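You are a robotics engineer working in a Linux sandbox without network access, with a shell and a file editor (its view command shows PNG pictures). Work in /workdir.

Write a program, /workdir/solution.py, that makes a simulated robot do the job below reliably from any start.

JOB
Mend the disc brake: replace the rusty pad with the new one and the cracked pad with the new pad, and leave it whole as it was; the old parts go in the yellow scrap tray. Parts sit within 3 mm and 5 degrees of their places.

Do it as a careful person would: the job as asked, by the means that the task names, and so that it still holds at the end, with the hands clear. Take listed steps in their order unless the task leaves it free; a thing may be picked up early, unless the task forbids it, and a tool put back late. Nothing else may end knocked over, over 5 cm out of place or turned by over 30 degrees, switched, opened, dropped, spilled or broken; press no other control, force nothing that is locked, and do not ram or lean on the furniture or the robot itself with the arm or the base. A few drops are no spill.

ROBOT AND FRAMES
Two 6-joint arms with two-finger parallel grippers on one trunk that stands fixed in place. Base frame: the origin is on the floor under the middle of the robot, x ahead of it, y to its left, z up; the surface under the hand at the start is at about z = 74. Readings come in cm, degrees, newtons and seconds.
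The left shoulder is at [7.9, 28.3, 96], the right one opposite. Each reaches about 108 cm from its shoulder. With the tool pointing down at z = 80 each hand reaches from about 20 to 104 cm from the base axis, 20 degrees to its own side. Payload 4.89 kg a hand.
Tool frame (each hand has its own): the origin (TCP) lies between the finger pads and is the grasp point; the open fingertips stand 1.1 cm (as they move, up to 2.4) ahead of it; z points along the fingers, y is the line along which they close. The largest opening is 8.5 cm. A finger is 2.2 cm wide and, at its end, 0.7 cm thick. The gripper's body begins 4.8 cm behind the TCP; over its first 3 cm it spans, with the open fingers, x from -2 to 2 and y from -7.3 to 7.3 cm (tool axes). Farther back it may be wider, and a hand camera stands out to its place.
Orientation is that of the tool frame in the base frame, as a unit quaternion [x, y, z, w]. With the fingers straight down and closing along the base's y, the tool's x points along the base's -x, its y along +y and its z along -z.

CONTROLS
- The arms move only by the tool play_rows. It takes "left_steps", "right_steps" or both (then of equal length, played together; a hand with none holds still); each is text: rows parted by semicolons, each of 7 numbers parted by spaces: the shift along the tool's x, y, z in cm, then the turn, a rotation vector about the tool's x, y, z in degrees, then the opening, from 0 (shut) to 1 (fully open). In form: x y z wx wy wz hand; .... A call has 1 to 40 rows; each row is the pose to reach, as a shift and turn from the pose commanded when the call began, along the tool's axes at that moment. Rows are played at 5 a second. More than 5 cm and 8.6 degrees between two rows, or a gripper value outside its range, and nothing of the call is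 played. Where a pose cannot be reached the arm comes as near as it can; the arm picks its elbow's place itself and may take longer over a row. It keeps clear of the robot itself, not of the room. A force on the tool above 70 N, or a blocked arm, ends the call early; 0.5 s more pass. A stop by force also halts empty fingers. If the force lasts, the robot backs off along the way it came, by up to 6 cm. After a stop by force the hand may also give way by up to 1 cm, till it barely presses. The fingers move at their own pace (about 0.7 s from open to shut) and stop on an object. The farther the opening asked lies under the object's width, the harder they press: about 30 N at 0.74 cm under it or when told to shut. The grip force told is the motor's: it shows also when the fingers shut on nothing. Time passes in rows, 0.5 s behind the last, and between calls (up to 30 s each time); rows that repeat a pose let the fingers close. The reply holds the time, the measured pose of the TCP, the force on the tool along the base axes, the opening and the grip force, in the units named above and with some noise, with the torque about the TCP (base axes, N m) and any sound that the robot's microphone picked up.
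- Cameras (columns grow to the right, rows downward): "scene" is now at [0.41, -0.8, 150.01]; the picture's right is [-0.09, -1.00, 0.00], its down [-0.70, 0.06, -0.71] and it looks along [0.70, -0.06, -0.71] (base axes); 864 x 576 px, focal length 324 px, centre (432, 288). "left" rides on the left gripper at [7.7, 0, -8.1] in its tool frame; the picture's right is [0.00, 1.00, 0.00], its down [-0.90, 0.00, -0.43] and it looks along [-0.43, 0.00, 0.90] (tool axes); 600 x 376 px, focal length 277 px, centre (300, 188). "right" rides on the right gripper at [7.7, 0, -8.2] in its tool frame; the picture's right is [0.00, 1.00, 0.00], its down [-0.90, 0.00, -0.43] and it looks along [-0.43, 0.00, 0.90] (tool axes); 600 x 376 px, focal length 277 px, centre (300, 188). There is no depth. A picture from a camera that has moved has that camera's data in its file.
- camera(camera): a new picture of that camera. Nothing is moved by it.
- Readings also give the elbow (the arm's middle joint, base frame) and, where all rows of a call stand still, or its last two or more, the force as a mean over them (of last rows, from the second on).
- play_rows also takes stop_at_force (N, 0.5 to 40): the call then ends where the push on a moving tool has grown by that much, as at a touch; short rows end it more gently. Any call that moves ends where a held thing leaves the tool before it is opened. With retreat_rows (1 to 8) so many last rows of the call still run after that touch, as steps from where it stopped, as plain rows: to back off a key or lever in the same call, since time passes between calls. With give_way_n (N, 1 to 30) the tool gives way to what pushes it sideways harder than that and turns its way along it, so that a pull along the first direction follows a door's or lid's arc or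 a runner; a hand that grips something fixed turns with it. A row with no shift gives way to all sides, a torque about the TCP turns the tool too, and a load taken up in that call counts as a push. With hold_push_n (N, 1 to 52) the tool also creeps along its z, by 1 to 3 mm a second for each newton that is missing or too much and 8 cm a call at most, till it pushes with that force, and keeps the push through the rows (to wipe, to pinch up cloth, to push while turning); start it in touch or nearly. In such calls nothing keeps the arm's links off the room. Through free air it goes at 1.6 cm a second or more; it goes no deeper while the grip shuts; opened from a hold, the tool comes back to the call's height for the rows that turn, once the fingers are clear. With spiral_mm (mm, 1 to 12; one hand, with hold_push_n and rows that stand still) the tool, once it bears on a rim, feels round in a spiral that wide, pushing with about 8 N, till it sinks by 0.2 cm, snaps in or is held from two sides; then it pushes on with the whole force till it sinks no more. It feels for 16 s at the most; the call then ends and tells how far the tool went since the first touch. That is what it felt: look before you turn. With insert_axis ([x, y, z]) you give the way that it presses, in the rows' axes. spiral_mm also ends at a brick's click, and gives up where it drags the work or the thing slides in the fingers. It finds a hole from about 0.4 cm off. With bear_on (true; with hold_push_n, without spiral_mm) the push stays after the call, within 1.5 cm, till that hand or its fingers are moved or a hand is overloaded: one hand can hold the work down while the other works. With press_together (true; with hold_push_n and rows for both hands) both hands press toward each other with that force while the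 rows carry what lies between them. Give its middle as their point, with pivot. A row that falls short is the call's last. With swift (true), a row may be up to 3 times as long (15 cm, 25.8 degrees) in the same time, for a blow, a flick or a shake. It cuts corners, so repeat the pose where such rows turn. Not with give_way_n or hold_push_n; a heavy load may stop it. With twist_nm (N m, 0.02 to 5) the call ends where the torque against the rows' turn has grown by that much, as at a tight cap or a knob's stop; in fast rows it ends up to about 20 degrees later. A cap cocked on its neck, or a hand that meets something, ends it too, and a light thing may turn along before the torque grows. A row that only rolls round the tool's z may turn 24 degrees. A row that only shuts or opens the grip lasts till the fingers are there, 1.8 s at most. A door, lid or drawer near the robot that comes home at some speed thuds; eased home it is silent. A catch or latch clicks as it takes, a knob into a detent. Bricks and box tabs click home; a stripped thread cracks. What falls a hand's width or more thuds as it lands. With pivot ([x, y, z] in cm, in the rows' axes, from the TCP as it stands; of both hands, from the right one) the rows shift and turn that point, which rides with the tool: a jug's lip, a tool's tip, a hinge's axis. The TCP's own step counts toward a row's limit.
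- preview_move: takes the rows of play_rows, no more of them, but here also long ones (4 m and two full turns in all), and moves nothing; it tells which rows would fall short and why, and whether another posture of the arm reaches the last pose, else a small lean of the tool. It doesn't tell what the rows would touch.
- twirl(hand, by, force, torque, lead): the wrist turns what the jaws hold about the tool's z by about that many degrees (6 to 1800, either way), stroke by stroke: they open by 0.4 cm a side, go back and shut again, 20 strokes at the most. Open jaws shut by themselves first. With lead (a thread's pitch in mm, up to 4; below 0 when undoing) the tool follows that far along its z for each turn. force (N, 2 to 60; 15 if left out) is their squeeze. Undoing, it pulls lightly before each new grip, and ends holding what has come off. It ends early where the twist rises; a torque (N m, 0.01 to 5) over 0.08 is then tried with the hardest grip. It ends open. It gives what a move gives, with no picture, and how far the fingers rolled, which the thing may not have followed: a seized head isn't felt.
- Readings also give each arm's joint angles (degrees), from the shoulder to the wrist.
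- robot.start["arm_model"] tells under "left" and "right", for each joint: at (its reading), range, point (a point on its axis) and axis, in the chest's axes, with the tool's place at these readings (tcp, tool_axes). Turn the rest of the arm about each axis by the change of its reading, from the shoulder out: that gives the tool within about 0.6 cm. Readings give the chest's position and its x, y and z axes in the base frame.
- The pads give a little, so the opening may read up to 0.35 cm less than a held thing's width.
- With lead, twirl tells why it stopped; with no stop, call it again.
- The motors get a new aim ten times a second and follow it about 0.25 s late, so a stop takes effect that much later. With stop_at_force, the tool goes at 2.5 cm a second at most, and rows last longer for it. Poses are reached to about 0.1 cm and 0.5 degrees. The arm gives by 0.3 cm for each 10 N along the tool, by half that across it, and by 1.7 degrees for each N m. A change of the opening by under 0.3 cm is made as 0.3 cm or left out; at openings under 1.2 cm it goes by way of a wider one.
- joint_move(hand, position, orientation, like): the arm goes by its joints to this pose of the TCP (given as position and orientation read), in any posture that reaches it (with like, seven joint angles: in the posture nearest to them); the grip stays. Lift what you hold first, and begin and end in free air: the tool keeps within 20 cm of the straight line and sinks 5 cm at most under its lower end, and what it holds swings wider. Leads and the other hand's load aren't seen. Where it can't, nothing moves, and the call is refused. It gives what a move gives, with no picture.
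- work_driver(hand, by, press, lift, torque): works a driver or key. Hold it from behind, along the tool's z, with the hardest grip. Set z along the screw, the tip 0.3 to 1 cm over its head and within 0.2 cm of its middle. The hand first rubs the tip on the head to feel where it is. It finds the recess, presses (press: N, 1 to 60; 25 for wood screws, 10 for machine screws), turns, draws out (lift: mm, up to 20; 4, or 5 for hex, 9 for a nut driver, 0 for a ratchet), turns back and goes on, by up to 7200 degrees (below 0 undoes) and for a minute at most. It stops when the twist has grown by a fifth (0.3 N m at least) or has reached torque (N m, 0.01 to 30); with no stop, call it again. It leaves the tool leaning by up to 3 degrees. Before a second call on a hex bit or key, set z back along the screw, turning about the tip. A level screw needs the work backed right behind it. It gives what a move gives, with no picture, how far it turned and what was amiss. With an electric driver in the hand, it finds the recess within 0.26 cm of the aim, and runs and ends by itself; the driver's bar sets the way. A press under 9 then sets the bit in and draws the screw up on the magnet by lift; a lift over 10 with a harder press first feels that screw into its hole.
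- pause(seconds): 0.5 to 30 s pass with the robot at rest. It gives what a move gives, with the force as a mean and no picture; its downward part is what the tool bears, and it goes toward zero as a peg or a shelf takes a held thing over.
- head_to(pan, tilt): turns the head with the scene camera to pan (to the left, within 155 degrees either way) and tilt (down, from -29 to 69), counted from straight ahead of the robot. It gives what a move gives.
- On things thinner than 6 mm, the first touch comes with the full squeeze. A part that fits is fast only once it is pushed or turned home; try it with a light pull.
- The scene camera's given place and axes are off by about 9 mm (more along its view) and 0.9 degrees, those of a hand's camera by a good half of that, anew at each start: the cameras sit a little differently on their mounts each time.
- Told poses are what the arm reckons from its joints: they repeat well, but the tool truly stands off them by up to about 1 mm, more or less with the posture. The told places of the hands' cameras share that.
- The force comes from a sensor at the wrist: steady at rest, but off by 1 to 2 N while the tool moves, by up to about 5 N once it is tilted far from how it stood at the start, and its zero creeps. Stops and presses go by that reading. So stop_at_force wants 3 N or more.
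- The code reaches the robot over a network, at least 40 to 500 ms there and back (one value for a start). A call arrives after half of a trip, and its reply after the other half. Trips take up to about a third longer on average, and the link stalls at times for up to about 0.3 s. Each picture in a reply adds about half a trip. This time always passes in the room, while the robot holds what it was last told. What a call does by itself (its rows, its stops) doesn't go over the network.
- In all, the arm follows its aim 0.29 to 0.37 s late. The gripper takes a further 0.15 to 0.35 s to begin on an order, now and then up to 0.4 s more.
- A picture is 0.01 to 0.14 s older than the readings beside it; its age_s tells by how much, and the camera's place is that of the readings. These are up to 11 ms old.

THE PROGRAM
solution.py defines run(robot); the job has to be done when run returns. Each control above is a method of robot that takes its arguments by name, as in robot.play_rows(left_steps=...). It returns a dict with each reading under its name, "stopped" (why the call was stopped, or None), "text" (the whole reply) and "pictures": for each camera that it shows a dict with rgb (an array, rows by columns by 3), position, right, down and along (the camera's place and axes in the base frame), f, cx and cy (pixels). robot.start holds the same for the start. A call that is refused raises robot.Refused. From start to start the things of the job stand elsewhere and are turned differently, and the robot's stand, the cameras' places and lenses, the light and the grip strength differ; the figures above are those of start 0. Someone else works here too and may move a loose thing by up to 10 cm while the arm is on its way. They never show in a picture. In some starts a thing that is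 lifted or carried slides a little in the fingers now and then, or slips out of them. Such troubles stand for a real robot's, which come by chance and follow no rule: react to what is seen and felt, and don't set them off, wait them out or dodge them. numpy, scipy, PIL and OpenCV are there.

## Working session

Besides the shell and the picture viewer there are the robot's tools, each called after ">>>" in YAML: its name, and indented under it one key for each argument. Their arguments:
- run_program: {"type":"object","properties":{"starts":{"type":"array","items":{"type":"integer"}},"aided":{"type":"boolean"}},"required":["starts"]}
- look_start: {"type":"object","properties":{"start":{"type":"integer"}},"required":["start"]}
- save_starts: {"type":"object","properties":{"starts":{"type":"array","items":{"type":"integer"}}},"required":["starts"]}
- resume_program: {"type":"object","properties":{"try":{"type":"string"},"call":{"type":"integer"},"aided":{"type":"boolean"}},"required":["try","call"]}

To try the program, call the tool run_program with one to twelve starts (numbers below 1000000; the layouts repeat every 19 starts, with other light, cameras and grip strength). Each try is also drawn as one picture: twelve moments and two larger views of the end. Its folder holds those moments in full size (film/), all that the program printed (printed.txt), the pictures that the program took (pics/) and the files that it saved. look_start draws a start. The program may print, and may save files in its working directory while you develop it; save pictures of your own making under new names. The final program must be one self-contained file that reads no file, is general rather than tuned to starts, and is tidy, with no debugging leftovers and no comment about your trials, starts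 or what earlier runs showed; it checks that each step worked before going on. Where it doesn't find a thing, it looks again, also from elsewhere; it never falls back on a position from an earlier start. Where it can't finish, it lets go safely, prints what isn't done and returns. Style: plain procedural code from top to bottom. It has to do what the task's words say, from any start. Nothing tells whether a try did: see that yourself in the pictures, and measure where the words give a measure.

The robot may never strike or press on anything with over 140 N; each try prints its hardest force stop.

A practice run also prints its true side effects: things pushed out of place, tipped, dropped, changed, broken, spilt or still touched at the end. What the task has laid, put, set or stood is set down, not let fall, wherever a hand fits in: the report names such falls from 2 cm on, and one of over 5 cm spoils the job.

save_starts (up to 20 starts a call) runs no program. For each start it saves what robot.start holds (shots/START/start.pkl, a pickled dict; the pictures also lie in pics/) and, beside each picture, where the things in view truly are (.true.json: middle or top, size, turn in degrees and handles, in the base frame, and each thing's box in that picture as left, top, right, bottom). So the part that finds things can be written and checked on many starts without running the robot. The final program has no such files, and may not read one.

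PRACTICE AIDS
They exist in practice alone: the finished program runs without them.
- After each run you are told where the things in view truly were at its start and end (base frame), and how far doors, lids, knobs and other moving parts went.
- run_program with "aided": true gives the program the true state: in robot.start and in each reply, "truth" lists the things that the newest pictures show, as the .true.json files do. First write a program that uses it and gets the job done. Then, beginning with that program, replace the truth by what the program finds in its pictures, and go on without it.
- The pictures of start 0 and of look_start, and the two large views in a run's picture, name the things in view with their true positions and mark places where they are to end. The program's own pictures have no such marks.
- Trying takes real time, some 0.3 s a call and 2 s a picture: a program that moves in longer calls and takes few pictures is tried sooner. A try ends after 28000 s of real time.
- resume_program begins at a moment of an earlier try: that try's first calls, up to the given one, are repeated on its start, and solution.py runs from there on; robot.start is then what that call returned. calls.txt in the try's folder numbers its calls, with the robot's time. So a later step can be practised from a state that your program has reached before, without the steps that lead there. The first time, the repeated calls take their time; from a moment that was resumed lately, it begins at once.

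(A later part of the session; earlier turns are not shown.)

```bash
cd /workdir; cat src/f_skills.py; cat src/h_run.py
```

```text
# ---------------------------------------------------------------- handling

GIVE = 0.014


def other(hand):
    return HANDS[hand == "left"]


def pin_grip(lean, short=0.0):
    """The fingers on a pin's head; a short grip keeps their tips that much higher."""
    return shift(y=-1.4 + 1.2 * short) @ turn("y", -lean) @ shift(z=short) @ pointing(90, 30) @ shift(z=-1.75)


def tab_grip(heading, pitch):
    """The fingers on the two edges of a pad's tab, their tips just clear of its shoulders."""
    ahead = (0.95 - 1.1 * np.sin(np.radians(pitch))) / np.cos(np.radians(pitch))
    return shift(z=7.7) @ pointing(heading, pitch) @ shift(z=ahead - 2.35)


def hump_grip(heading, pitch):
    return shift(z=2.72) @ pointing(heading, pitch) @ shift(z=-1.35)


def grasp(hand, thing, seat, grip, kind, lookout=(0, 0, 7), lead=(0, 0, 3)):
    """Take a part from its seat in a thing, by way of a lookout and a lead; give the unloaded force reading."""
    pose, part = seat @ grip, PARTS[kind]
    for _ in range(3):
        set_fingers(hand, part["opening"])
        place = hover(hand, thing, shift(*lookout) @ pose)
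        settle(hand, place @ shift(*lead) @ pose)
        touched = not move(hand, place @ pose, step=0.5, guard=6, rest=4)
        if np.linalg.norm((tool(hand) - place @ pose)[:3, 3]) < 0.6:
            if touched:
                nudge(hand, place, 0.2 * unit(np.array(lead)), step=0.3, rest=4)
            zero = load_on(hand, np.eye(4))
            set_fingers(hand, 0)
            if abs(reading(hand, "opening") - part["width"]) < 0.25:
                state["held"][hand] = {"kind": kind, "at": inverse(grip)}
                return zero
            set_fingers(hand, part["opening"])
        move(hand, place @ shift(*lead) @ pose, step=1)
    raise Trouble(f"the {kind} can't be gripped")


def felt(hand, axes, zero):
    """Force and torque on the tool beyond an earlier reading, along the axes of a place."""
    return load_on(hand, axes) - zero @ axes[:3, :3]


def lift_out(hand, zero, height):
    """Give way to what pushes the gripped part sideways, then draw it straight up."""
    nudge(hand, np.eye(4), GIVE * felt(hand, np.eye(4), zero)[0] * (1, 1, 0), step=0.3)
    if not nudge(hand, np.eye(4), height * UP, step=0.5, guard=14):
        raise Trouble(f"the {state['held'][hand]['kind']} is stuck")


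def release(hand, back=4.0):
    """Open the fingers and draw them off along their length."""
    opening = PARTS[state["held"][hand]["kind"]]["opening"]
    state["held"][hand] = None
    set_fingers(hand, opening)
    nudge(hand, tool(hand), (0, 0, -back), step=1, rest=0)


def lower(hand, goal, spare=1.2):
    """Lower the held part until it bears; give how far above the goal that was."""
    settle(hand, shift(z=spare) @ goal)
    move(hand, shift(z=-0.8) @ goal, step=0.15, guard=3, rest=0)
    return tool(hand)[2, 3] - goal[2, 3]


def held_at(hand, seat):
    """Where the held part is, along the axes of a seat."""
    return (inverse(seat) @ tool(hand) @ state["held"][hand]["at"])[:3, 3]


def carry_to(hand, place, **options):
    return move(hand, place @ inverse(state["held"][hand]["at"]), **options)


def enter(hand, place, rim, steps):
    """Feel the held part into an opening whose rim it meets this high over a place.

    Where it bears on the rim, the torque tells on which side, and it goes on by steps in x, y and yaw.
    Gives the place over which it went in and the unloaded force reading.
    """
    grip = inverse(state["held"][hand]["at"])
    height = lambda: held_at(hand, place)[2]
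    start = min(height(), rim + 1.3)
    for _ in range(16):
        settle(hand, place @ shift(z=start) @ grip, within=0.25)
        zero = load_on(hand, np.eye(4))
        carry_to(hand, place @ shift(z=rim - 0.85), step=0.2, guard=4, rest=3)
        for _ in range(9):
            force, torque = felt(hand, place, zero)
            if height() < rim - 0.65:
                return place, zero
            if force[2] > 3.5:
                break
            carry_to(hand, place @ shift(z=height() - 0.2), step=0.15, rest=4)
        torque = 100 * torque + np.cross(grip[:3, 3], force)
        x, y = np.array([-torque[1], torque[0]]) / max(force[2], 1)
        away = -np.sign([x, y, x * y if abs(x) > 1 else 0]) * steps
        place, start = place @ shift(*away[:2]) @ turn("z", away[2]), height() + 0.5
    raise Trouble(f"the {state['held'][hand]['kind']} doesn't go in")


def steady(side, against):
    """Hold the caliper down beside a pin with the left hand, leaning against the way the pin will go."""
    if state["steadied"] == (side, against):
        return
    park("right")
    poses = (shift(3.75 * side, 0.8, 9.25) @ pointing(-90, pitch, lean) @ shift(-1.1, 0, -2.4)
             for lean in (15, 25, 35) for pitch in (20, 32))
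    pose = choose(((pose, "left", [state["places"]["caliper"] @ pose], 1) for pose in poses), "steady the caliper")
    if state["steadied"]:
        state["steadied"] = None
        nudge("left", np.eye(4), 4 * UP, step=0.5, rest=0)
    set_fingers("left", 0)
    for _ in range(3):
        caliper = hover("left", "caliper", shift(z=8) @ pose)
        goal = caliper @ pose
        settle("left", shift(z=3) @ goal)
        zero = load_on("left", np.eye(4))
        if not move("left", shift(z=-0.8) @ goal, step=0.4, guard=5, rest=0) and tool("left")[2, 3] < goal[2, 3] + 0.8:
            state["steadied"] = (side, against)
            press = {"hold_push_n": 48, "bear_on": True, "insert_axis": list(-goal[2, :3])}
            play("left", [np.zeros(6)] * 10, **press)
            sideways = (felt("left", caliper, zero)[0] - (0, 6 * against, 0)) * (1, 1, 0)
            play("left", [np.r_[0.025 * sideways @ pose[:3, :3], 0, 0, 0]] * 8, **press)
            return
    raise Trouble("the caliper can't be steadied")


def let_caliper_go():
    if state["steadied"]:
        state["steadied"] = None
        nudge("left", np.eye(4), 4 * UP, step=0.5, rest=0)
    park("left")


# ---------------------------------------------------------------- the pins

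PIN_LOOKOUT = (0, -5, 14)
HOLE_SEARCH = [(0, 0), (0, -0.25), (0, 0.25), (0, -0.5), (0.2, 0), (-0.2, 0), (0, 0.5), (0, -0.75), (0, 0.75), (0, 1)]


def pin_lean(side):
    """How far the right hand leans so as to reach along a pin's whole stroke."""
    seat = state["places"]["caliper"] @ PIN_SEAT[side]
    strokes = {lean: [seat @ shift(*at) @ pin_grip(lean) for at in ((0, 0, 0), (0, -9, 0), PIN_LOOKOUT)] for lean in (20, 28, 36)}
    return choose(((lean, "right", stroke, room(stroke, 2.4, ["caliper"])) for lean, stroke in strokes.items()), "work the pin")


def groove(side):
    """A seat for a pin in the block, with its head at the end that has room, and the grip's lean and shortness."""
    def options():
        for short, yaw, lean in itertools.product((0, 0.3, 0.55), (0, 180), (15, 22, 6)):
            way = np.cos(np.radians(yaw))
            seat = turn("z", yaw) @ shift(2.0 * side * way, -3.4, 1.9)
            pose = state["places"]["block"] @ seat @ pin_grip(lean * way, short)
            yield (seat, lean * way, short), "right", [pose, shift(z=9) @ pose], room([pose], 2.4, ["block"]) + 0.2
    return choose(options(), "lay the pin down")


def follow(axes, advance, zero, **options):
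    """Move the pin along its hole by a short step, giving way to the side forces."""
    force = felt("right", axes, zero)[0]
    return nudge("right", axes, (GIVE * force[0], advance, GIVE * force[2]), step=0.25, rest=3, **options)


def pull_pin(side):
    steady(side, -1)
    lean = pin_lean(side)
    zero = grasp("right", "caliper", PIN_SEAT[side], pin_grip(lean), "pin", PIN_LOOKOUT, (0, -3, 0))
    seat = state["places"]["caliper"] @ PIN_SEAT[side]
    for _ in range(30):
        offset = held_at("right", seat)
        if offset[1] < -8.2:
            return
        if offset[1] > -4.5:
            state["hole"][side] = offset * (1, 0, 1)
        follow(seat, -0.15 if offset[1] > -0.1 else -0.5 if offset[1] > -5 else -1.2, zero)
    raise Trouble("the pin doesn't come out")


def lay_pin(side):
    seat, lean, short = state["grooves"][side] = groove(side)
    if seat[0, 0] < 0:
        let_caliper_go()
    pose = seat @ pin_grip(lean)
    state["held"]["right"]["at"] = inverse(pin_grip(lean))
    goal = hover("right", "block", shift(z=9) @ pose) @ pose
    if not -0.6 < lower("right", goal, spare=1.6) < 0.6 + short:
        raise Trouble("the pin misses its groove")
    release("right")


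def take_pin(side):
    seat, lean, short = state["grooves"][side]
    if seat[0, 0] < 0:
        let_caliper_go()
    else:
        steady(side, 1)
    grasp("right", "block", seat, pin_grip(lean, short), "pin", (0, 0, 9))
    nudge("right", np.eye(4), 1.5 * UP, step=0.5, rest=0)


def push_pin(side):
    """Feed the held pin through the caliper, both pads and over the spring."""
    steady(side, 1)
    state["snapped"] = False
    grip = pin_grip(pin_lean(side), state["grooves"][side][2])
    state["held"]["right"]["at"] = inverse(grip)
    seat = hover("right", "caliper", shift(*PIN_LOOKOUT) @ PIN_SEAT[side] @ grip) @ PIN_SEAT[side] @ shift(*state["hole"][side])
    carry_to("right", seat @ shift(0, -8.5, 3), rest=0)
    to_go = lambda: -held_at("right", seat)[1]
    for x, z in HOLE_SEARCH:
        settle("right", seat @ shift(x, -7.6, z) @ grip)
        zero = load_on("right", np.eye(4))
        for _ in range(40):
            follow(seat, min(0.4, to_go()), zero)
            push = -felt("right", seat, zero)[0, 1]
            missed = push > 7 if to_go() > 4.6 else to_go() < 2 and push < 3
            if missed or to_go() < 0.5 or push > 0.5 * reading("right", "finger_force"):
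                break
        if not missed and to_go() < 3.8:
            return
        nudge("right", seat, (0, to_go() - 7.6, 0), step=0.4)
    raise Trouble("the pin doesn't find its hole")


def press_pin(side):
    """Push the pin home with the shut fingertips, and check how deep it sits."""
    seat = state["places"]["caliper"] @ PIN_SEAT[side] @ shift(*state["hole"][side])
    pose = shift(y=-1.8) @ pointing(90, 30, pin_lean(side)) @ shift(1.1, 0, -2.4)
    out = lambda: -(inverse(seat) @ tool("right") @ inverse(pose))[1, 3]
    state["held"]["right"] = None
    set_fingers("right", PARTS["pin"]["opening"])
    move("right", seat @ shift(y=-out() - 3.6) @ pose, step=1)
    set_fingers("right", 0)
    if reading("right", "opening") > 0.4:
        set_fingers("right", PARTS["pin"]["opening"])
        nudge("right", seat, (0, -2, 0), step=1)
        set_fingers("right", 0)
    zero = load_on("right", np.eye(4))
    move("right", seat @ pose, step=0.4, guard=4)
    for _ in range(24):
        if -felt("right", seat, zero)[0, 1] > (16 if state["snapped"] else 38) or out() < -1.2:
            break
        nudge("right", seat, (0, 0.35, 0), step=0.2, rest=3)
    home = state["snapped"] or abs(out()) < 0.2
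    nudge("right", seat, (0, -4, 0), step=1, rest=0)
    if not home:
        raise Trouble("the pin doesn't go home")


# ---------------------------------------------------------------- the spring

def spring_ways(hand):
    for pitch, heading in itertools.product((0, 8, 15), (-90, 90) if hand == "left" else (90, -90)):
        yield hump_grip(heading, pitch)


def plan_spring():
    """The hand, the grip and a free spot on the table for the spring."""
    def options():
        seat = state["places"]["caliper"] @ SPRING_SEAT
        for hand in HANDS:
            for grip in spring_ways(hand):
                if ease(hand, [seat @ grip]) > 6:
                    for x, y in itertools.product((-13, -16), (0, 6, -6)):
                        spot = state["places"]["rack"] @ shift(x, y)
                        gap = min(clearance(apply(spot, filled(SPRING))), room([spot @ grip], 2.8) + 2) - 2
                        yield (hand, grip, spot), hand, [seat @ grip, shift(z=7) @ seat @ grip, spot @ grip], gap
    return choose(options(), "take the spring out")


def remove_spring():
    hand, grip, spot = plan_spring()
    park(other(hand))
    lift_out(hand, grasp(hand, "caliper", SPRING_SEAT, grip, "spring"), 4.5)
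    travel(hand, shift(z=3) @ spot @ grip)
    if abs(lower(hand, spot @ grip)) > 0.6:
        raise Trouble("the spring's spot on the table isn't free")
    state["places"]["spring"] = spot
    release(hand)
    return hand, grip


def refit_spring(hand, grip):
    park(other(hand))
    lift_out(hand, grasp(hand, "spring", np.eye(4), grip, "spring"), 1)
    del state["places"]["spring"]
    seat = hover(hand, "caliper", shift(z=8) @ SPRING_SEAT @ grip) @ SPRING_SEAT
    place, _ = enter(hand, seat, 3.7, (0, 0.1, 0))
    place, _ = enter(hand, place, 1.52, (0, 0.06, 0.7))
    if carry_to(hand, place @ shift(z=-0.6), step=0.2, guard=5, rest=0):
        raise Trouble("the spring doesn't meet its seat")
    release(hand, 5)


# ---------------------------------------------------------------- the pads

def laid_in_tray(quarter, spot, heading, tilt):
    """A pad that leans on its lower edge in the tray, falling toward the heading of its grip."""
    edge = shift(y=-0.25) if heading > 0 else shift(y=-1.15) @ turn("z", 180)
    return turn("z", 90 * quarter) @ shift(spot * (3.3 if quarter % 2 else 3.9), -4.4, 0.4) @ turn("x", -tilt) @ edge


def plan_scrap(side):
    """The hand, the grip, the way to lay an old pad in the tray and its tilt on the way down."""
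    def options(spots):
        seat, tray = state["places"]["caliper"] @ PAD_SEAT[side], state["places"]["tray"]
        grips = [(hand, heading, tab_grip(heading, pitch))
                 for hand in HANDS[::-1] for pitch in (25, 15, 35, 45) for heading in (90, -90)]
        taken = [[shift(z=z) @ seat @ grip for z in (0, 10)] for _, _, grip in grips]
        usable = [(*entry, poses) for entry, poses in zip(grips, taken) if ease(entry[0], poses) > 6]
        for tilt, (hand, heading, grip, poses), (quarter, spot) in itertools.product((30, 55, 68), usable, spots):
            way = (quarter, spot, heading)
            laid = [tray @ shift(z=z) @ laid_in_tray(*way, t) @ grip for z, t in ((13, tilt), (0, tilt), (0, 72))]
            yield (hand, grip, way, tilt), hand, laid + poses, min(room(laid, 3.2) + 0.2, room(poses, 3.2, ["caliper"]))
    anywhere = list(itertools.product((0, 2, 1, 3), SIDES))
    if state["scrapped"]:
        quarter, spot, _ = state["scrapped"][0]
        with contextlib.suppress(Trouble):
            return choose(options([(quarter, -spot), ((quarter + 2) % 4, spot)]), "lay the pads side by side")
    return choose(options(anywhere), "take the old pad to the tray")


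def scrap_pad(side):
    hand, grip, way, tilt = plan_scrap(side)
    park(other(hand))
    lift_out(hand, grasp(hand, "caliper", PAD_SEAT[side], grip, "pad"), 7.5)
    tray = hover(hand, "tray", shift(z=13) @ laid_in_tray(*way, tilt) @ grip)
    above = lower(hand, tray @ laid_in_tray(*way, tilt) @ grip, spare=2)
    for tilt in np.linspace(tilt, 72, 4)[1:]:
        if not move(hand, tray @ shift(z=max(above, 0)) @ laid_in_tray(*way, tilt) @ grip, step=0.5, guard=8, rest=0):
            break
    release(hand)
    state["scrapped"].append(way)


def plan_new_pad(side):
    """The hand, the grip and the slot of the rack for the pad of one side."""
    def options():
        seat = state["places"]["caliper"] @ PAD_SEAT[side]
        for slot in sorted(state["stock"], key=lambda slot: slot != side):
            for hand, pitch, heading in itertools.product(HANDS, (15, 25, 35, 45), (-90 * side, 90 * side)):
                grip = tab_grip(heading, pitch)
                taken, fitted = state["places"]["rack"] @ IN_RACK[slot] @ grip, seat @ grip
                poses = [taken, fitted, shift(z=12) @ taken, shift(z=11) @ fitted]
                yield (hand, grip, slot), hand, poses, min(room([taken], 3.2, ["rack"]), room([fitted], 3.2, ["caliper"]))
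    return choose(options(), "bring the new pad to the caliper")


def fit_pad(side):
    hand, grip, slot = plan_new_pad(side)
    park(other(hand))
    lift_out(hand, grasp(hand, "rack", IN_RACK[slot], grip, "pad"), 3)
    state["stock"].remove(slot)
    state["models"]["rack"] = RACK[:1] + [part for s in state["stock"] for part in placed(PAD, IN_RACK[s])]
    seat = hover(hand, "caliper", shift(z=10.5) @ PAD_SEAT[side] @ grip) @ PAD_SEAT[side]
    place, zero = enter(hand, seat @ shift(y=-0.6), 6.45, (0.07, 0, 0))
    place = place @ shift(y=0.6)
    for outward, tilt in ((0.3, 6), (0.55, 9), (0.15, 4), (0.8, 12)):
        for z in (5.6, 4.1):
            carry_to(hand, place @ shift(0, outward, z) @ turn("x", tilt), step=0.2, guard=7, rest=3)
            place = place @ shift(x=GIVE * felt(hand, place, zero)[0, 0])
        for z in (held_at(hand, place)[2], 3.3, 2.2, 1.2, -0.6):
            free = carry_to(hand, place @ shift(0, 0.05, z), step=0.2, guard=7, rest=3)
            place = place @ shift(*GIVE * felt(hand, place, zero)[0, :2])
            if not free and held_at(hand, place)[2] < 1.2:
                release(hand)
                return
        if free:
            break
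        carry_to(hand, place @ shift(0, -0.1, 5.6), step=0.4)
    raise Trouble("the new pad doesn't go down to its seat")


# ---------------------------------------------------------------- the job

def begin(robot):
    state.clear()
    state.update(robot=robot, reply=robot.start, places={}, arms={}, hole={}, grooves={}, scrapped=[], stock=list(SIDES), steadied=None, snapped=False,
                 grip=dict.fromkeys(HANDS, 1.0), held=dict.fromkeys(HANDS),
                 mount={name: np.zeros(6) for name in (*HANDS, "scene")},
                 models={"caliper": CALIPER, "rack": RACK, "block": BLOCK, "tray": TRAY, "spring": SPRING})
    chest = shift(*robot.start["chest position"])
    chest[:3, :3] = np.transpose(robot.start["chest axes"])
    for hand in HANDS:
        model = {key: np.array(value) for key, value in robot.start["arm_model"][hand].items()}
        real = np.linalg.norm(model["axis"], axis=1) > 0.5
        end = shift(*model["tcp"])
        end[:3, :3] = model["tool_axes"].T
        state["arms"][hand] = {"at": model["at"][real], "range": model["range"][real], "tool": chest @ end,
                               "point": apply(chest, model["point"][real]), "axis": unit(model["axis"][real] @ chest[:3, :3].T)}


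def run(robot):
    begin(robot)
    survey()
    for side in SIDES:
        pull_pin(side)
        lay_pin(side)
    park("right")
    let_caliper_go()
    spring = remove_spring()
    for side in (1, -1):
        scrap_pad(side)
        fit_pad(side)
    refit_spring(*spring)
    for hand in HANDS:
        park(hand)
    for side in (1, -1):
        take_pin(side)
        push_pin(side)
        press_pin(side)
    park("right")
    let_caliper_go()
```

```bash
cd /workdir; cat hooks.py; echo ------; cat x2.py; echo ------; cat dd.py; echo ------; cat t13.py; echo -----; cat ev.sh; echo -----; cat dev.py; echo ----; cat t5.py; cat tr.sh
```

```text
# ======================= development hooks (not part of the final program)
import pickle as _pk, os as _os, traceback as _tb, time as _time
np.set_printoptions(suppress=True, linewidth=200, precision=2)
class _Tap:
    def __init__(s, robot, replay):
        s.real=robot; s.Refused=robot.Refused; s.n=0; s.f=open('log.pkl','wb'); s.old=[]; s.truth=None
        if replay:
            f=open(replay[0]+'/log.pkl','rb')
            for _ in range(replay[1]+1): s.old.append(_pk.load(f))
        s.start=s.old[0][2] if s.old else robot.start
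        s.keep('start',{},s.start)
    def keep(s,name,kw,r):
        _pk.dump((name,kw,r),s.f); s.f.flush()
        t=r.get('truth')
        if t: s.truth=t.get('things',t) if isinstance(t,dict) else t
    def __getattr__(s,name):
        def call(**kw):
            s.n+=1
            if s.n<len(s.old):
                if s.old[s.n][0]!=name or s.old[s.n][1]!=kw: _say('!! replay differs',name,s.old[s.n][0],always=True)
                r=s.old[s.n][2]
            else: r=getattr(s.real,name)(**kw)
            s.keep(name,kw,r); return r
        return call
_seen={}
_lines=open('trace.txt','w')
def _say(*a,always=False):
    r=state['robot']; t=' '.join(str(x) for x in ('#%d'%r.n,)+a)
    _lines.write(t+'\n'); _lines.flush()
    if always: print(t)
def _wrap(name,show=None,pre=False):
    f=globals()[name]
    def g(*a,**k):
        if pre: _say('==',name,*[x for x in a if isinstance(x,(str,int,float))],'t=%.0f'%state['reply']['clock'])
        try: r=f(*a,**k)
        except Trouble as e:
            if not getattr(e,'said',0): _say('TROUBLE in',name,type(e).__name__,e,always=True); e.said=1
            raise
        if show: _say(' ',name,show(r,*a,**k))
        return r
    globals()[name]=g
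def _rel(hand):
    h=state['held'][hand]; P=tool(hand)@(h['at'] if h else np.eye(4))
    return '%s %s o%.2f F%s'%(hand[0],(inverse(state['places']['caliper'])@P)[:3,3].round(2),reading(hand,'opening'),load_on(hand,state['places']['caliper'])[0].round(1))
def _true(words):
    return '; '.join('%s %s %s %s'%(x['name'],x.get('centre'),x.get('yaw'),x.get('tilt')) for x in (state['robot'].truth or []) if any(w in x['name'] for w in words))
def _install():
    G=globals()
    for n in STEPS_TRACED:
        if n in G: _wrap(n,pre=True)
    _wrap('scan',lambda r,name,*a:'%s %s'%(name,flat(state['places'][name])))
    _wrap('refine',lambda r,*a:'%s %.2f'%(flat(r[0]),r[1]))
    _wrap('sight',lambda r,v,name:'%s %s %s | %s'%(v['name'],name,r,_true([name[:4]]+(['new'] if name=='rack' else []))))
    _wrap('calibrate',lambda r,vs,p:'%s 0 %s'%(flat(r),state['mount'][vs[0]['name']]))
    _lk=G['look']
    def lk(name):
        v=_lk(name); h=state['held'].get(name); T=state['robot'].truth or []
        if h:
            P=inverse(tool(name)@h['at']); mid={'pin':(0,2.55,0),'pad':(0,-.45,4.3),'spring':(0,0,1.6)}[h['kind']]
            for x in T:
                if 'centre' in x and x['name'].endswith(h['kind']) and np.linalg.norm(apply(P,x['centre'])-mid)<4:
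                    d=apply(P,x['centre'])-mid; _say('  inhand',x['name'],d.round(2),x['yaw'],x['tilt'],always=np.linalg.norm(d)>.35)
        for x in T:
            if x['name'] in ('red brake caliper','yellow scrap tray') and 'centre' in x:
                o=_seen.get(x['name']); _seen[x['name']]=np.array(x['centre'])
                if o is not None and np.linalg.norm(o-x['centre'])>.8: _say('MOVED',x['name'],o,x['centre'],always=True)
        return v
    G['look']=lk
    _wrap('grasp',lambda r,h,*a,**k:_rel(h)+' grip %.0f'%reading(h,'finger_force'))
    _wrap('follow',lambda r,*a,**k:_rel('right'))
    _wrap('lower',lambda r,h,*a,**k:'%.2f'%r)
    _wrap('enter',lambda r,h,*a:'%s'%r[0])
    _wrap('felt',lambda r,h,*a:None)if 0 else None
    _mv=G['move']
    def mv(hand,goal,step=4.0,guard=None,rest=2):
        r=_mv(hand,goal,step,guard,rest)
        if guard or step<.22: _say('    move',_rel(hand),'T',load_on(hand,state['places']['caliper'])[1].round(2),'' if r else 'STOP')
        return r
    G['move']=mv
    if 'EXTRA' in G: EXTRA()
STEPS_TRACED='survey calibrate_hand locate steady pull_pin lay_pin take_pin push_pin press_pin remove_spring refit_spring scrap_pad fit_pad inspect recover'.split()
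_run=run
def _after_drop():
    h=[h for h in HANDS if h+' hand' in (state['reply']['stopped'] or '')] or ['right']; h=h[0]; p=tool(h)[:3,3]; _say('drop at',p,always=True)
    try:
        look(h); nudge(h,np.eye(4),(0,0,8)); set_fingers(h,8.5); park(other(h))
        for hd,z in ((0,104),(70,100)):
            travel(h,shift(p[0]-4,p[1],z)@pointing(hd,-10),within=1); look(h)
        park(h); look('scene')
    except Trouble as e: _say(e)
def run(robot):
    _install(); t=_time.time()
    try: _run(_Tap(robot,REPLAY))
    except Exception as e:
        _say('ENDED BY',_tb.format_exc()[-600:] if not isinstance(e,Trouble) else e,always=True)
        if isinstance(e,Dropped): _after_drop()
    _say('end t=%.0f real %.0f'%(state['reply']['clock'],_time.time()-t),always=True)
------
# data collection: let each part go at a random point of its carry, then photograph
import pickle
_rng=np.random.default_rng()
_travel0=travel
_arm={'on':False}
def travel(hand,goal,within=.3):
    if not(state['held'][hand] and _arm['on']): return _travel0(hand,goal,within)
    _arm['on']=False
    move(hand,raised(hand,tool(hand)),rest=0)
    st=tool(hand); hi=raised(hand,goal); f=_rng.uniform(.05,1)
    saved=globals()['play']; box_={}
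    def grab(h,rows,**o): box_.setdefault('rows',rows); return True
    globals()['play']=grab; _move0(hand,hi,rest=2); globals()['play']=saved
    rows=box_['rows']; k=int(f*(len(rows)-2)); rows=rows[:k+3]
    op=PARTS[state['held'][hand]['kind']]['opening']/8.5
    text=';'.join(' '.join('%.4f'%v for v in (*r,0 if i<k else op)) for i,r in enumerate(rows))
    state['grip'][hand]=op; state['held'][hand]=None
    state['reply']=state['robot'].play_rows(**{hand+'_steps':text})
    _arm['hand']=hand; _arm['f']=f
    raise Dropped('let go')
_move0=move
def _shots(label):
    hand=_arm['hand']; p=tool(hand)[:3,3]*(1,1,0)+(0,0,TABLE+2)
    set_fingers(hand,8.5)
    if hand=='right': nudge(hand,np.eye(4),(0,0,4)); let_caliper_go()
    ns=[]; T={}
    for stand in ((36,0,0),(34,75,15),(34,-75,15)):
        try: travel(hand,viewpoint(hand,p,*stand),within=1)
        except Trouble: continue
        look(hand); ns.append(state['robot'].n)
    pickle.dump(dict(label=label,hand=hand,at=p,calls=ns,f=_arm['f'],places=dict(state['places']),mount=dict(state['mount']),models=dict(state['models'])),_out); _out.flush()
    park(hand)
_out=open('drops.pkl','wb')
def run(robot):
    begin(robot); survey()
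    def go(label,f,*a):
        _arm['on']=True
        try: f(*a)
        except Dropped:
            if _arm['on']: _arm['on']=False; _arm['hand']=[h for h in HANDS if h+' hand' in (state['reply']['stopped'] or '')+' right hand'][0]; _arm['f']=-1
            _shots(label)
    for side in SIDES:
        pull_pin(side); go('pin%d'%side,lay_pin,side)
    let_caliper_go()
    go('spring',remove_spring)
    for side in (1,-1): go('old%d'%side,scrap_pad,side)
    for side in (1,-1): go('new%d'%side,fit_pad,side)
------
from dev import *
D=pickle.load(open('/workdir/drops.pkl','rb'))
for k,e in enumerate(D):
    c=e['cands']
    if len(c)>1:
        p=D[k-1]['cands'] if e['label'] in('pin1','new-1') else None
        if p: c=sorted(c,key=lambda x:-min(np.linalg.norm(np.subtract(x['centre'],y['centre'])) for y in p[:1]))
    e['true']=c[0]
def use(k):
    e=D[k]; begin(types.SimpleNamespace(start=e['start'])); state['places']=dict(e['places']); state['mount']=dict(e['mount'])
    state['models'].update(rack=e['models']['rack'])
    vs=[]
    for p in e['pics']:
        v=make_view(e['hand'],p,8.5); v['raw']=p['rgb']; vs.append(v)
    return e,vs
def crop(v,c,r=45,s=2,im=None):
    q=project(v,np.array([c],float))[0]; M=np.array([[s,0,(r-q[0])*s],[0,s,(r-q[1])*s]],float)
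    return cv2.warpAffine(v['raw'] if im is None else im,M,(2*r*s,2*r*s),flags=cv2.INTER_CUBIC),M
------
import dd,sys
from dd import *
exec(open('fnd.py').read()); dd.make_view=make_view
if len(sys.argv)>2: exec(sys.argv[2])
kinds=sys.argv[1].split(','); out={}; ok=0; n=0
F=pickle.load(open('good.pkl','rb')) if glob.glob('good.pkl') else {}
for k in range(len(D)):
    if D[k]['label'][:3] not in kinds and str(k) not in kinds or D[k]['true']['centre'][2]<70: continue
    e,vs=use(k); kind=e['label'][:3]; t=time.time()
    if kind=='new': state['models']['caliper']=CALIPER[:-1]
    for j in range(k):
        if D[j]['run']==e['run'] and j in F: state['places'][j]=F[j]; state['models'][j]=MODELS[D[j]['label'][:3]]
    p,s,c=hunt(vs,kind,e['at'],18)
    ax=p[:3,1] if kind=='pin' else p[:3,2]; tilt=np.degrees(np.arccos(np.clip(ax[2],-1,1))); err=np.linalg.norm(c-e['true']['centre'])
    dt=abs(tilt-e['true']['tilt']) if kind!='pin' else abs(abs(tilt-90)-abs(e['true']['tilt']-90))
    good=err<.8 and dt<12; ok+=good; n+=1; s2=0
    if good and k not in F: F[k]=p; pickle.dump((k,p),open('g_%d.tmp'%k,'wb'))
    if k in F:
        state['places'][k]=F[k]; state['models'][k]=[box(*np.c_[l-.3,h+.3],None) for l,h,_ in MODELS[kind]]
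        for v in vs: del v['depth']
        s2=hunt(vs,kind,e['at'],18)[1]
    print(k,e['label'],'%.2f false %.2f err %.2f tilt %.0f/%.0f dist %.0f'%(s,s2,err,tilt,e['true']['tilt'],np.linalg.norm(e['at'][:2]-e['true']['centre'][:2])),'' if good else 'BAD',flush=True); out[k]=p
print(ok,'of',n); pickle.dump(out,open('found_%s.pkl'%kinds[0],'wb'))
-----
export OMP_NUM_THREADS=1 OPENBLAS_NUM_THREADS=1; (python t13.py spr,old "$1" > o1.txt 2>&1 &  python t13.py ${2:-new,pin} "$1" > o2.txt 2>&1; wait); cat o1.txt o2.txt
python - <<'X'
import pickle,glob,os
F=pickle.load(open('good.pkl','rb')) if glob.glob('good.pkl') else {}
for f in glob.glob('g_*.tmp'): k,p=pickle.load(open(f,'rb')); F[k]=p; os.remove(f)
pickle.dump(F,open('good.pkl','wb'))
X
-----
import pickle, glob, time, json, types
from PIL import Image
from tools import tile
import lay
for f in sorted(glob.glob('/workdir/src/*.py')): exec(compile(open(f).read(),f,'exec'))
np.set_printoptions(suppress=True,linewidth=200,precision=2)
def reset():
    state['mount']={n:np.zeros(6) for n in ('left','right','scene')}
reset()
def lv(f,cam=None):
    r=pickle.load(open(f,'rb')); cam=cam or list(r['pictures'])[0]
    o=r.get('readings',r).get(cam+'_opening',8.5)
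    v=make_view(cam,r['pictures'][cam],o); v['raw']=r['pictures'][cam]['rgb']; v['truth']=r.get('truth'); return v
def draw(v,model,place,s=2,span=1.5,crop=None):
    im=cv2.resize(v['raw'],None,fx=s,fy=s,interpolation=cv2.INTER_CUBIC)
    P,O,C=outline(model,apply(inverse(place),camera_place(v)[:3,3]),.3)
    pp=project(v,apply(place,P))
    for q in pp: cv2.circle(im,(int((q[0]*s-.5)*16),int((q[1]*s-.5)*16)),10,(255,0,255),-1,cv2.LINE_AA,4)
    f=borders(v,model,place,span)
    for q in f[1]: cv2.circle(im,(int((q[0]*s-.5)*16),int((q[1]*s-.5)*16)),12,(0,255,0),-1,cv2.LINE_AA,4)
    if crop:
        c=((pp.min(0)+pp.max(0))/2*s).astype(int); c=np.clip(c,crop,np.array(im.shape[1::-1])-crop); im=im[c[1]-crop:c[1]+crop,c[0]-crop:c[0]+crop]
    return im
def setup(s):
    L=lay.layout(s); begin(types.SimpleNamespace(start=L['start'])); rk=L['rack']
    state['places'].update(caliper=on_table(*L['cal']),rack=on_table(*rk,0),block=on_table(rk[0]-10.5,rk[1]-31,0),tray=on_table(*L['tray']))
    return L
import lg
def views(d):
    L=lg.load(d); out={}; last=L[0][2]
    for i,(n,kw,r) in enumerate(L):
        if n=='camera':
            c=kw['camera']; v=make_view(c,r['pictures'][c],last.get(c+'_opening',0)); v['raw']=r['pictures'][c]['rgb']; v['truth']=r.get('truth'); v['reply']=last; out[i]=v
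        elif 'left_position' in r: last=r
    return out
import re
def mounts(d):
    m=[np.array(x.split('[')[2].split(']')[0].split(),float) for x in open('/workdir/runs/%s/trace.txt'%d) if re.match(r'#\d+ +calibrate ',x)]
    state['mount']['left'],state['mount']['right']=m[0],m[-1]
----
from dev import *
import sys
_choose=choose
last={}
def choose(options,what):
    seen=[]
    def tap():
        for o in options: seen.append(o); yield o
    c=_choose(tap(),what)
    o=[o for o in seen if o[0] is c][0]; last['m']='(e%d g%.1f n%d)'%(ease(o[1],o[2]),o[3],len(seen)); return c
import dev; dev.choose=choose
def hp(g):
    z=g[:3,2]; return '%+d/%d'%(round(split(g)[1]),round(np.degrees(np.arccos(-z[2]))))
for s in range(19):
    setup(s); t=time.time(); o=str(s)
    def T(f,fmt):
        try: r=f(); return ' '+fmt(r)+last['m']
        except Trouble as e: return ' FAIL:'+str(e)[34:]
    for h in HANDS:
        n=0
        for stand in ((26, 0, 0, 0), (15, 0, -5, 0), (21, 75, 0, 9), (16, 75, 20, -4), (21, -75, 0, -9), (16, -75, 20, 4)):
            try: viewpoint(h,middle('caliper'),*stand); n+=1
            except Trouble: pass
        o+=' v%d'%n
    o+=T(lambda:pin_lean(1),lambda r:'pin%d'%r)
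    o+=T(lambda:groove(1),lambda r:'gr%d'%r[0][0,0])
    o+=T(plan_spring,lambda r:'spr '+r[0][0]+hp(r[1]))
    for side in (1,-1):
        o+=T(lambda:plan_scrap(side),lambda r:state['scrapped'].append(r[2]) or 'old '+r[0][0]+hp(r[1])+'q%d s%d t%d'%(*r[2][:2],r[3]))
    for side in (1,-1):
        o+=T(lambda:plan_new_pad(side),lambda r:'new '+r[0][0]+hp(r[1])+'s%d'%r[2]); state['stock']=[-1]
    print(o,'%.1fs'%(time.time()-t))
#!/bin/sh
# sh tr.sh run from to
awk -v a=$2 -v b=${3:-9999} '{n=substr($1,2)+0; if(n>=a&&n<=b)print}' /workdir/runs/$1/trace.txt | sed -E 's/ +/ /g; s/\| .*//' | cut -c1-130
```

```bash
cd /workdir; diff src_026/d_arm.py src/d_arm.py; diff src_026/b_models.py src/b_models.py; cat fnd.py; cat t14.py; ls runs | tail -30; cat lay.py
```

```text
2a3,5
> GAP = 1.35
> 
> 
42,45c45,53
< def hand_shape(opening):
<     """Points over the fingers, body and camera of a hand, in its tool frame."""
<     half = opening / 2
<     parts = [box(2.0, 6.3 + half / 4, (-7.8, -4.8)), box(1.8, 4.5 + half / 1.6, (-4.8, -3.2)),
---
> def fingertips(width):
>     """How far the fingertips stand ahead of the tool's origin at this opening."""
>     return 2.4 - 1.3 * (max(width, 0) / 8.5) ** 2.4
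> 
> 
> def hand_shape(width):
>     """Points over the fingers, body and camera of a hand about to grip this width, in its tool frame."""
>     half = (width + GAP) / 2
>     parts = [box(2.0, 6.3 + min(half / 4, 1), (-7.8, -4.8)), box(1.8, 4.5 + half / 1.6, (-4.8, -3.2)),
48c56
<         parts += [box(1.1, (s * half, s * (half + 0.75)), (0.8, 2.4)),
---
>         parts += [box(1.1, (s * half, s * (half + 0.75)), (0.8, fingertips(width))),
71c79
< def room(places, opening, skip=()):
---
> def room(places, width, skip=()):
73,74c81,82
<     points = np.vstack([apply(place, hand_shape(opening)) for place in places])
<     return min(clearance(points, skip), points[:, 2].min() - TABLE + 0.5)
---
>     points = np.vstack([apply(place, hand_shape(width)) for place in places])
>     return min(clearance(points, skip), points[:, 2].min() - TABLE)
99c107
<     points = np.vstack([hand_shape(8.5 * state["grip"][hand]), load_shape(hand)])
---
>     points = np.vstack([hand_shape(8.5 * state["grip"][hand] - GAP), load_shape(hand)])
132c140,143
<     state["reply"] = state["robot"].play_rows(**{f"{hand}_steps": text}, **options)
---
>     try:
>         state["reply"] = state["robot"].play_rows(**{f"{hand}_steps": text}, **options)
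>     except state["robot"].Refused as refusal:
>         raise Trouble(f"a move was refused ({refusal})") from None
135,137c146,150
<     if state["held"][hand] and (reading(hand, "opening") < 0.25 or "left the tool" in (stopped or "")):
<         state["held"][hand] = None
<         raise Dropped("a part slipped out of the fingers")
---
>     if state["held"][hand]:
>         state["astray"] = (tool(hand) @ state["held"][hand]["at"])[:3, 3]
>         if reading(hand, "opening") < 0.25 or "left the tool" in (stopped or ""):
>             kind, state["held"][hand] = state["held"][hand]["kind"], None
>             raise Trouble(f"the {kind} slipped out of the fingers")
13a14,21
> def corners(model):
>     return np.array([corner for low, high, _ in model for corner in itertools.product(*zip(low, high))])
> 
> 
> def centre(model):
>     return (corners(model).min(0) + corners(model).max(0)) / 2
> 
> 
26,29c34,35
< PAD = [
<     box(3.1, 0.25, (0, 6.5), "blue"), box(0.9, 0.25, (6.5, 8.7), "blue"),
<     box(2.9, (-1.15, -0.25), (0.1, 5.0), "dark"),
< ]
---
> PAD, OLD_PAD = ([box(3.1, 0.25, (0, 6.5), colour), box(0.9, 0.25, (6.5, 8.7), colour),
>                  box(2.9, (-1.15, -0.25), (0.1, 5.0), "grey")] for colour in ("blue", "rust"))
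39,44c45,55
< SPRING = [
<     box(0.7, 1.5, (3.05, 3.2), "steel"),
<     *[box((s * 0.6, s * 2.75), 1.5, (0, 0.15), "steel") for s in SIDES],
<     *[box((s * 2.65, s * 2.8), 1.5, (0, 0.8), "steel") for s in SIDES],
< ]
< PIN = [box(0.45, (-1.8, 0), 0.4, "steel"), box(0.2, (0, 6.7), 0.15, "steel")]
---
> SPRING = [box(0.7, 1.5, (0, 3.2), "grey"),
>           *[box((s * x, s * 2.8), 1.5, z, "grey") for s in SIDES for x, z in ((0.6, (0, 0.15)), (2.65, (0.15, 0.8)))]]
> SPRING_EDGE = [box((s * a, s * b), (1.4, 1.5), z, "grey") for s in SIDES for a, b, z in (
>     (0, 0.7, (3.03, 3.2)), (0.53, 0.7, (0, 3.2)), (0.53, 2.8, (0, 0.17)), (2.63, 2.8, (0, 0.8)))]
> PIN = [box(0.55, (-1.8, 0), 0.55, "grey"), box(0.26, (0, 6.9), 0.26, "grey")]
> 
> # width: where the job grips a part. looks: what shows of it, the half width of its slimmest
> # feature, and the tilts about x and y at which it rests on a table. holds: a point, a heading,
> # a width and a depth for each way to pick it up. berths: tilts to set it down at, the best first.
> PAD_HOLDS = [((0, 0, 4.2), 90, 6.2, 0.8)]
> FLAT = [(90, 0), (-90, 0)]
46,48c57,65
<     "pin": {"model": PIN, "width": 1.2, "opening": 2.4},
<     "spring": {"model": SPRING, "width": 1.4, "opening": 2.8},
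<     "pad": {"model": PAD, "width": 1.8, "opening": 3.2},
---
>     "pin": {"model": PIN, "width": 1.2, "looks": [(PIN, 0.22, [(-3, 0)])]},
>     "spring": {"model": SPRING, "width": 1.4,
>                "looks": [(SPRING, 0.6, [(0, 0), (0, 132)]), (SPRING_EDGE, 0.09, [(90, 0)])],
>                "holds": [((0, 0, 2.0), 90, 1.4, 0.9), ((0, 0, 1.7), 0, 3.0, 1.1)],
>                "berths": [[(0, 0)], [(0, 35), (0, -35), (20, 0), (-20, 0)], [*FLAT, (0, 132), (0, -132)]]},
>     "old pad": {"model": OLD_PAD, "width": 1.8, "looks": [(OLD_PAD, 1, FLAT)],
>                 "holds": PAD_HOLDS, "berths": [FLAT, [(0, 0)]]},
>     "new pad": {"model": PAD, "width": 1.8, "looks": [(PAD, 1, [*FLAT, (0, 0)])],
>                 "holds": PAD_HOLDS, "berths": [[(0, 0)], FLAT]},
def pad_model(colour):
    return [box(3.1, 0.25, (0, 6.5), colour), box(0.9, 0.25, (6.5, 8.7), colour), box(2.9, (-1.15, -0.25), (0.1, 5.0), "grey")]
SPRING6 = [
    box(0.7, 1.5, (0, 3.2), "grey"),
    *[box((s * 0.6, s * 2.8), 1.5, (0, 0.15), "grey") for s in SIDES],
    *[box((s * 2.65, s * 2.8), 1.5, (0.15, 0.8), "grey") for s in SIDES],
]
PIN6 = [box(0.55, (-1.8, 0), 0.55, "grey"), box(0.26, (0, 6.9), 0.26, "grey")]
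MODELS={'old':pad_model('rust'),'new':pad_model('blue'),'spr':SPRING6,'pin':PIN6}
RESTS={'old':[(90,0,0),(-90,0,0)],'new':[(90,0,0),(-90,0,0)],'spr':[(0,0,0),(90,0,0),(0,132,0)],'pin':[(-3,0,0)]}
_mv=make_view
def make_view(n,p,o):
    v=_mv(n,p,o); r,g,b=np.moveaxis(v['rgb']+8,2,0)
    warmth=np.log(r/g); wood=np.median(warmth[r>1.2*b])
    v['maps']['rust']=np.clip(1.2-4*abs(warmth-wood-.33),0,1)
    v['maps']['grey']=np.clip(1.4-2.8*np.hypot(warmth,np.log(g/b)),0,1)
    return v

def depths(view):
    camera=camera_place(view)
    h,w=view['clear'].shape
    rows,columns=np.indices((h//2,w//2))*2+1
    rays=np.stack([columns-view['centre'][0],rows-view['centre'][1],np.full(rows.shape,view['f'])],-1).reshape(-1,3)/view['f']
    ends=apply(camera,rays); eye=camera[:3,3]
    depth=(eye[2]-TABLE)/np.maximum(eye[2]-ends[:,2],1e-3)
    for name,place in state['places'].items():
        model=state['models'][name]
        margin=[MARGIN*(c not in ('red','yellow','plain','bright')) for _,_,c in model]
        depth=np.minimum(depth,(crossings(model,apply(inverse(place),eye),apply(inverse(place),ends))-margin).min(1))
    return cv2.resize(depth.reshape(rows.shape).astype(np.float32),(w,h),interpolation=cv2.INTER_NEAREST)

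MARGIN=1.2; LOGS=.6; LAST=.22; GEN=.4; CW=.4; BONUS=.05; N0=60000; IN=.12
SPRING_EDGE=[box(0.7,(1.4,1.5),(3.03,3.2),'grey'),*[box(x,(1.4,1.5),z,'grey') for s in SIDES for x,z in (((s*.53,s*.7),(0,3.2)),((s*.53,s*2.8),(0,.17)),((s*2.63,s*2.8),(0,.8)))], box(.01,-1.5*np.array([1,.99]),(1,1.01))]
LOOKS={k:[(MODELS[k],RESTS[k],.22 if k=='pin' else 1)] for k in MODELS}
LOOKS['spr']=[(SPRING6,[(0,0,0),(0,132,0)],.6),(SPRING_EDGE,[(90,0,0)],.09)]
_k=np.arange(300)+.5; _z=1-2*_k/300
DIRECTIONS=np.c_[np.sqrt(1-_z**2)*np.cos(2.4*_k),np.sqrt(1-_z**2)*np.sin(2.4*_k),_z]
PAL=['blue','grey','rust']
def templates(model):
    rows=[]
    for eye in 30*DIRECTIONS:
        points,outward,colours=outline(model,eye,.25)
        pick=np.linspace(0,len(points)-1,96).round().astype(int)
        rows.append((points[pick],outward[pick],np.searchsorted(PAL,colours[pick])))
    return [np.array(c) for c in zip(*rows)]
def merits(views, T, turns, spots, width, slim):
    IN=min(width,slim)
    total=0; count=0
    for view in views:
        camera=camera_place(view)
        R=camera[:3,:3].T@turns; t=apply(inverse(camera),spots)
        side=(-np.einsum('hij,hi->hj',R,t)@DIRECTIONS.T).argmax(1)
        points,outward,colours=(c[side,::3 if width>.4 else 1] for c in T)
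        loc=[(points+s*outward)@R.transpose(0,2,1)+t[:,None] for s in (-IN,width)]
        pin,pout=[(view['centre']+view['f']*p[...,:2]/p[...,2:]) for p in loc]
        seen=(loc[0][...,2]<sample(view['depth'],pin)+.3)*sample(view['clear'],pin)*sample(view['clear'],pout)
        size=int((width-IN)*view['f']/np.median(t[:,2])/2)*2+1
        stack=cv2.dilate(view['stack'],np.ones((size,size)))
        c=np.take_along_axis(sample(stack,pin)-sample(stack,pout),colours[...,None],2)[...,0]
        if GEN: c=c+GEN*np.minimum(np.linalg.norm(sample(view['log'],pin)-sample(view['log'],pout),axis=-1)/LOGS,1)
        total=total+(c*seen).mean(1); count=count+seen.mean(1)
    return total/(count*CW+(1-CW)*len(views))
def hunt(views,kind,near,reach):
    return max((hunt1(views,m,r,near,reach,MODELS[kind],s) for m,r,s in LOOKS[kind]),key=lambda r:r[1])
def hunt1(views, model, rests, near, reach, body, slim):
    rng=np.random.default_rng(0); n=N0
    corners=np.array([c for low,high,_ in body for c in itertools.product(*zip(low,high))]); mid=(corners.min(0)+corners.max(0))/2
    model=placed(model,shift(*-mid)); corners=corners-mid
    size=np.linalg.norm(corners,axis=1).max()
    TT=templates(model)
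    for v in views:
        if 'depth' not in v: v['depth']=depths(v); v['log']=np.log(v['rgb']+20); v['stack']=np.dstack([v['maps'][c] for c in PAL])
    turns=Rotation.random(n,random_state=0).as_matrix()
    free=np.arange(n)>=n//2
    turns[~free]=Rotation.from_euler('xyz',np.array(rests)[rng.integers(len(rests),size=n//2)]+np.outer(rng.uniform(0,360,n//2),UP),degrees=True).as_matrix()
    spots=np.c_[near[:2]+rng.normal(0,reach/2,(n,2)),np.zeros(n)]
    floor=lambda turns:TABLE-(turns[:,2]@corners.T).min(1)
    spots[:,2]=floor(turns)+free*10*rng.random(n)**2
    rate=lambda turns,spots,width:np.concatenate([merits(views,TT,turns[i:i+4000],spots[i:i+4000],width,slim) for i in range(0,len(spots),4000)])
    score=rate(turns,spots,size/5)
    for keep,rounds,width in ((1600,5,size/6),(500,8,size/9),(100,14,.33),(16,30,LAST)):
        best=np.concatenate([np.argsort(-score*(free==f))[:keep//2] for f in (0,1)]); turns,spots,free=turns[best],spots[best],free[best]
        for _ in range(rounds):
            k=8
            scale=np.tile(np.r_[0,rng.uniform(.1,1,k-1)],keep)[:,None]*width; fr=free.repeat(k)
            T=Rotation.from_rotvec(rng.normal(0,1.5/size,(keep*k,3))*scale*np.c_[fr,fr,fr|True]).as_matrix()@turns.repeat(k,0)
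            S=spots.repeat(k,0)+rng.normal(0,.7,(keep*k,3))*scale
            S[:,2]=np.maximum(S[:,2]*fr,floor(T))
            s=rate(T,S,width).reshape(keep,k); pick=s.argmax(1)+k*np.arange(keep)
            turns,spots,score=T[pick],S[pick],s.max(1)
    pts=filled(body)-mid; gaps=np.array([clearance(pts@T.T+S) for T,S in zip(turns,spots)])
    score=score*(1+BONUS*~free)*np.where(free&(gaps>1),.7,1)
    i=score.argmax(); place=shift(*spots[i]); place[:3,:3]=turns[i]
    return place@shift(*-mid),score[i],spots[i]
import dd,sys
from dd import *
exec(open('fnd.py').read())
F={}
for f in glob.glob('found_*.pkl'): F.update(pickle.load(open(f,'rb')))
def wire(im,M,v,model,place,col=(0,255,0)):
    for low,high,_ in model:
        C=np.array(list(itertools.product(*zip(low,high)))); q=project(v,apply(place,C))@M[:,:2].T+M[:,2]
        for i in range(8):
            for b in (1,2,4):
                if not i&b: cv2.line(im,tuple((q[i]*16-16).astype(int).tolist()),tuple((q[i|b]*16-16).astype(int).tolist()),col,1,cv2.LINE_AA,4)
ims=[]
for k in map(int,sys.argv[1:]):
    e,vs=use(k); row=[]
    for v in vs:
        im,M=crop(v,apply(F[k],(0,0,2)),50,2); wire(im,M,v,MODELS[e['label'][:3]],F[k]); row.append(im)
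    cv2.putText(row[0],str(k),(3,20),0,.7,(255,255,0),2); ims.append(np.hstack(row))
while len(ims)%3: ims.append(ims[0]*0)
Image.fromarray(np.vstack([np.hstack(ims[i:i+3]) for i in range(0,len(ims),3)])).save('v/a.png')
023_start12
023_start13
023_start14
023_start15
023_start16
023_start17
023_start18
023_start4
023_start6
023_start7
023_start9
024_start18
025_start21
025_start22
025_start24
025_start26
025_start28
025_start30
025_start32
025_start35
026_start38
026_start39
026_start40
026_start42
026_start44
026_start45
026_start47
026_start49
026_start51
026_start53
from tools import *
import glob
def layout(s):
    t=[]
    for f in glob.glob('shots/%d/pics/*.true.json'%s):
        x=json.load(open(f)); t+=x.get('things',x) if isinstance(x,dict) else x
    st=pickle.load(open('shots/%d/start.pkl'%s,'rb'))
    g=lambda n:list({tuple(x.get('centre',x.get('top'))[:2]):x for x in t if x['name']==n}.values())
    rk=np.mean([x['centre'] for x in g('new pad')],0)
    c=g('red brake caliper')[0]; a=(g('pad spring')[0]['yaw']+90)
    tr=g('yellow scrap tray'); tr=(*tr[0].get('centre',tr[0].get('top'))[:2],tr[0]['yaw']+90) if tr else None
    return dict(cal=(*c['centre'][:2],a),rack=tuple(rk[:2].round(1).tolist()),tray=tr,leaf=[(*x['centre'][:2],x['yaw'],x['size']) for x in g('brake leaflet')],foot=c['foot_top_z'],start=st)
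if __name__=='__main__':
    ims=[]
    for s in range(19):
        L=layout(s); st=L.pop('start'); print(s,L,st['chest position'])
        rk=L['rack']
        ims.append(rect(st['pictures']['scene'],frame(rk[0]-10.5,rk[1]-31,-90),2,76,(-14,14),(-12,12),10,100))
    tile(ims,5,'v/a.png')
```

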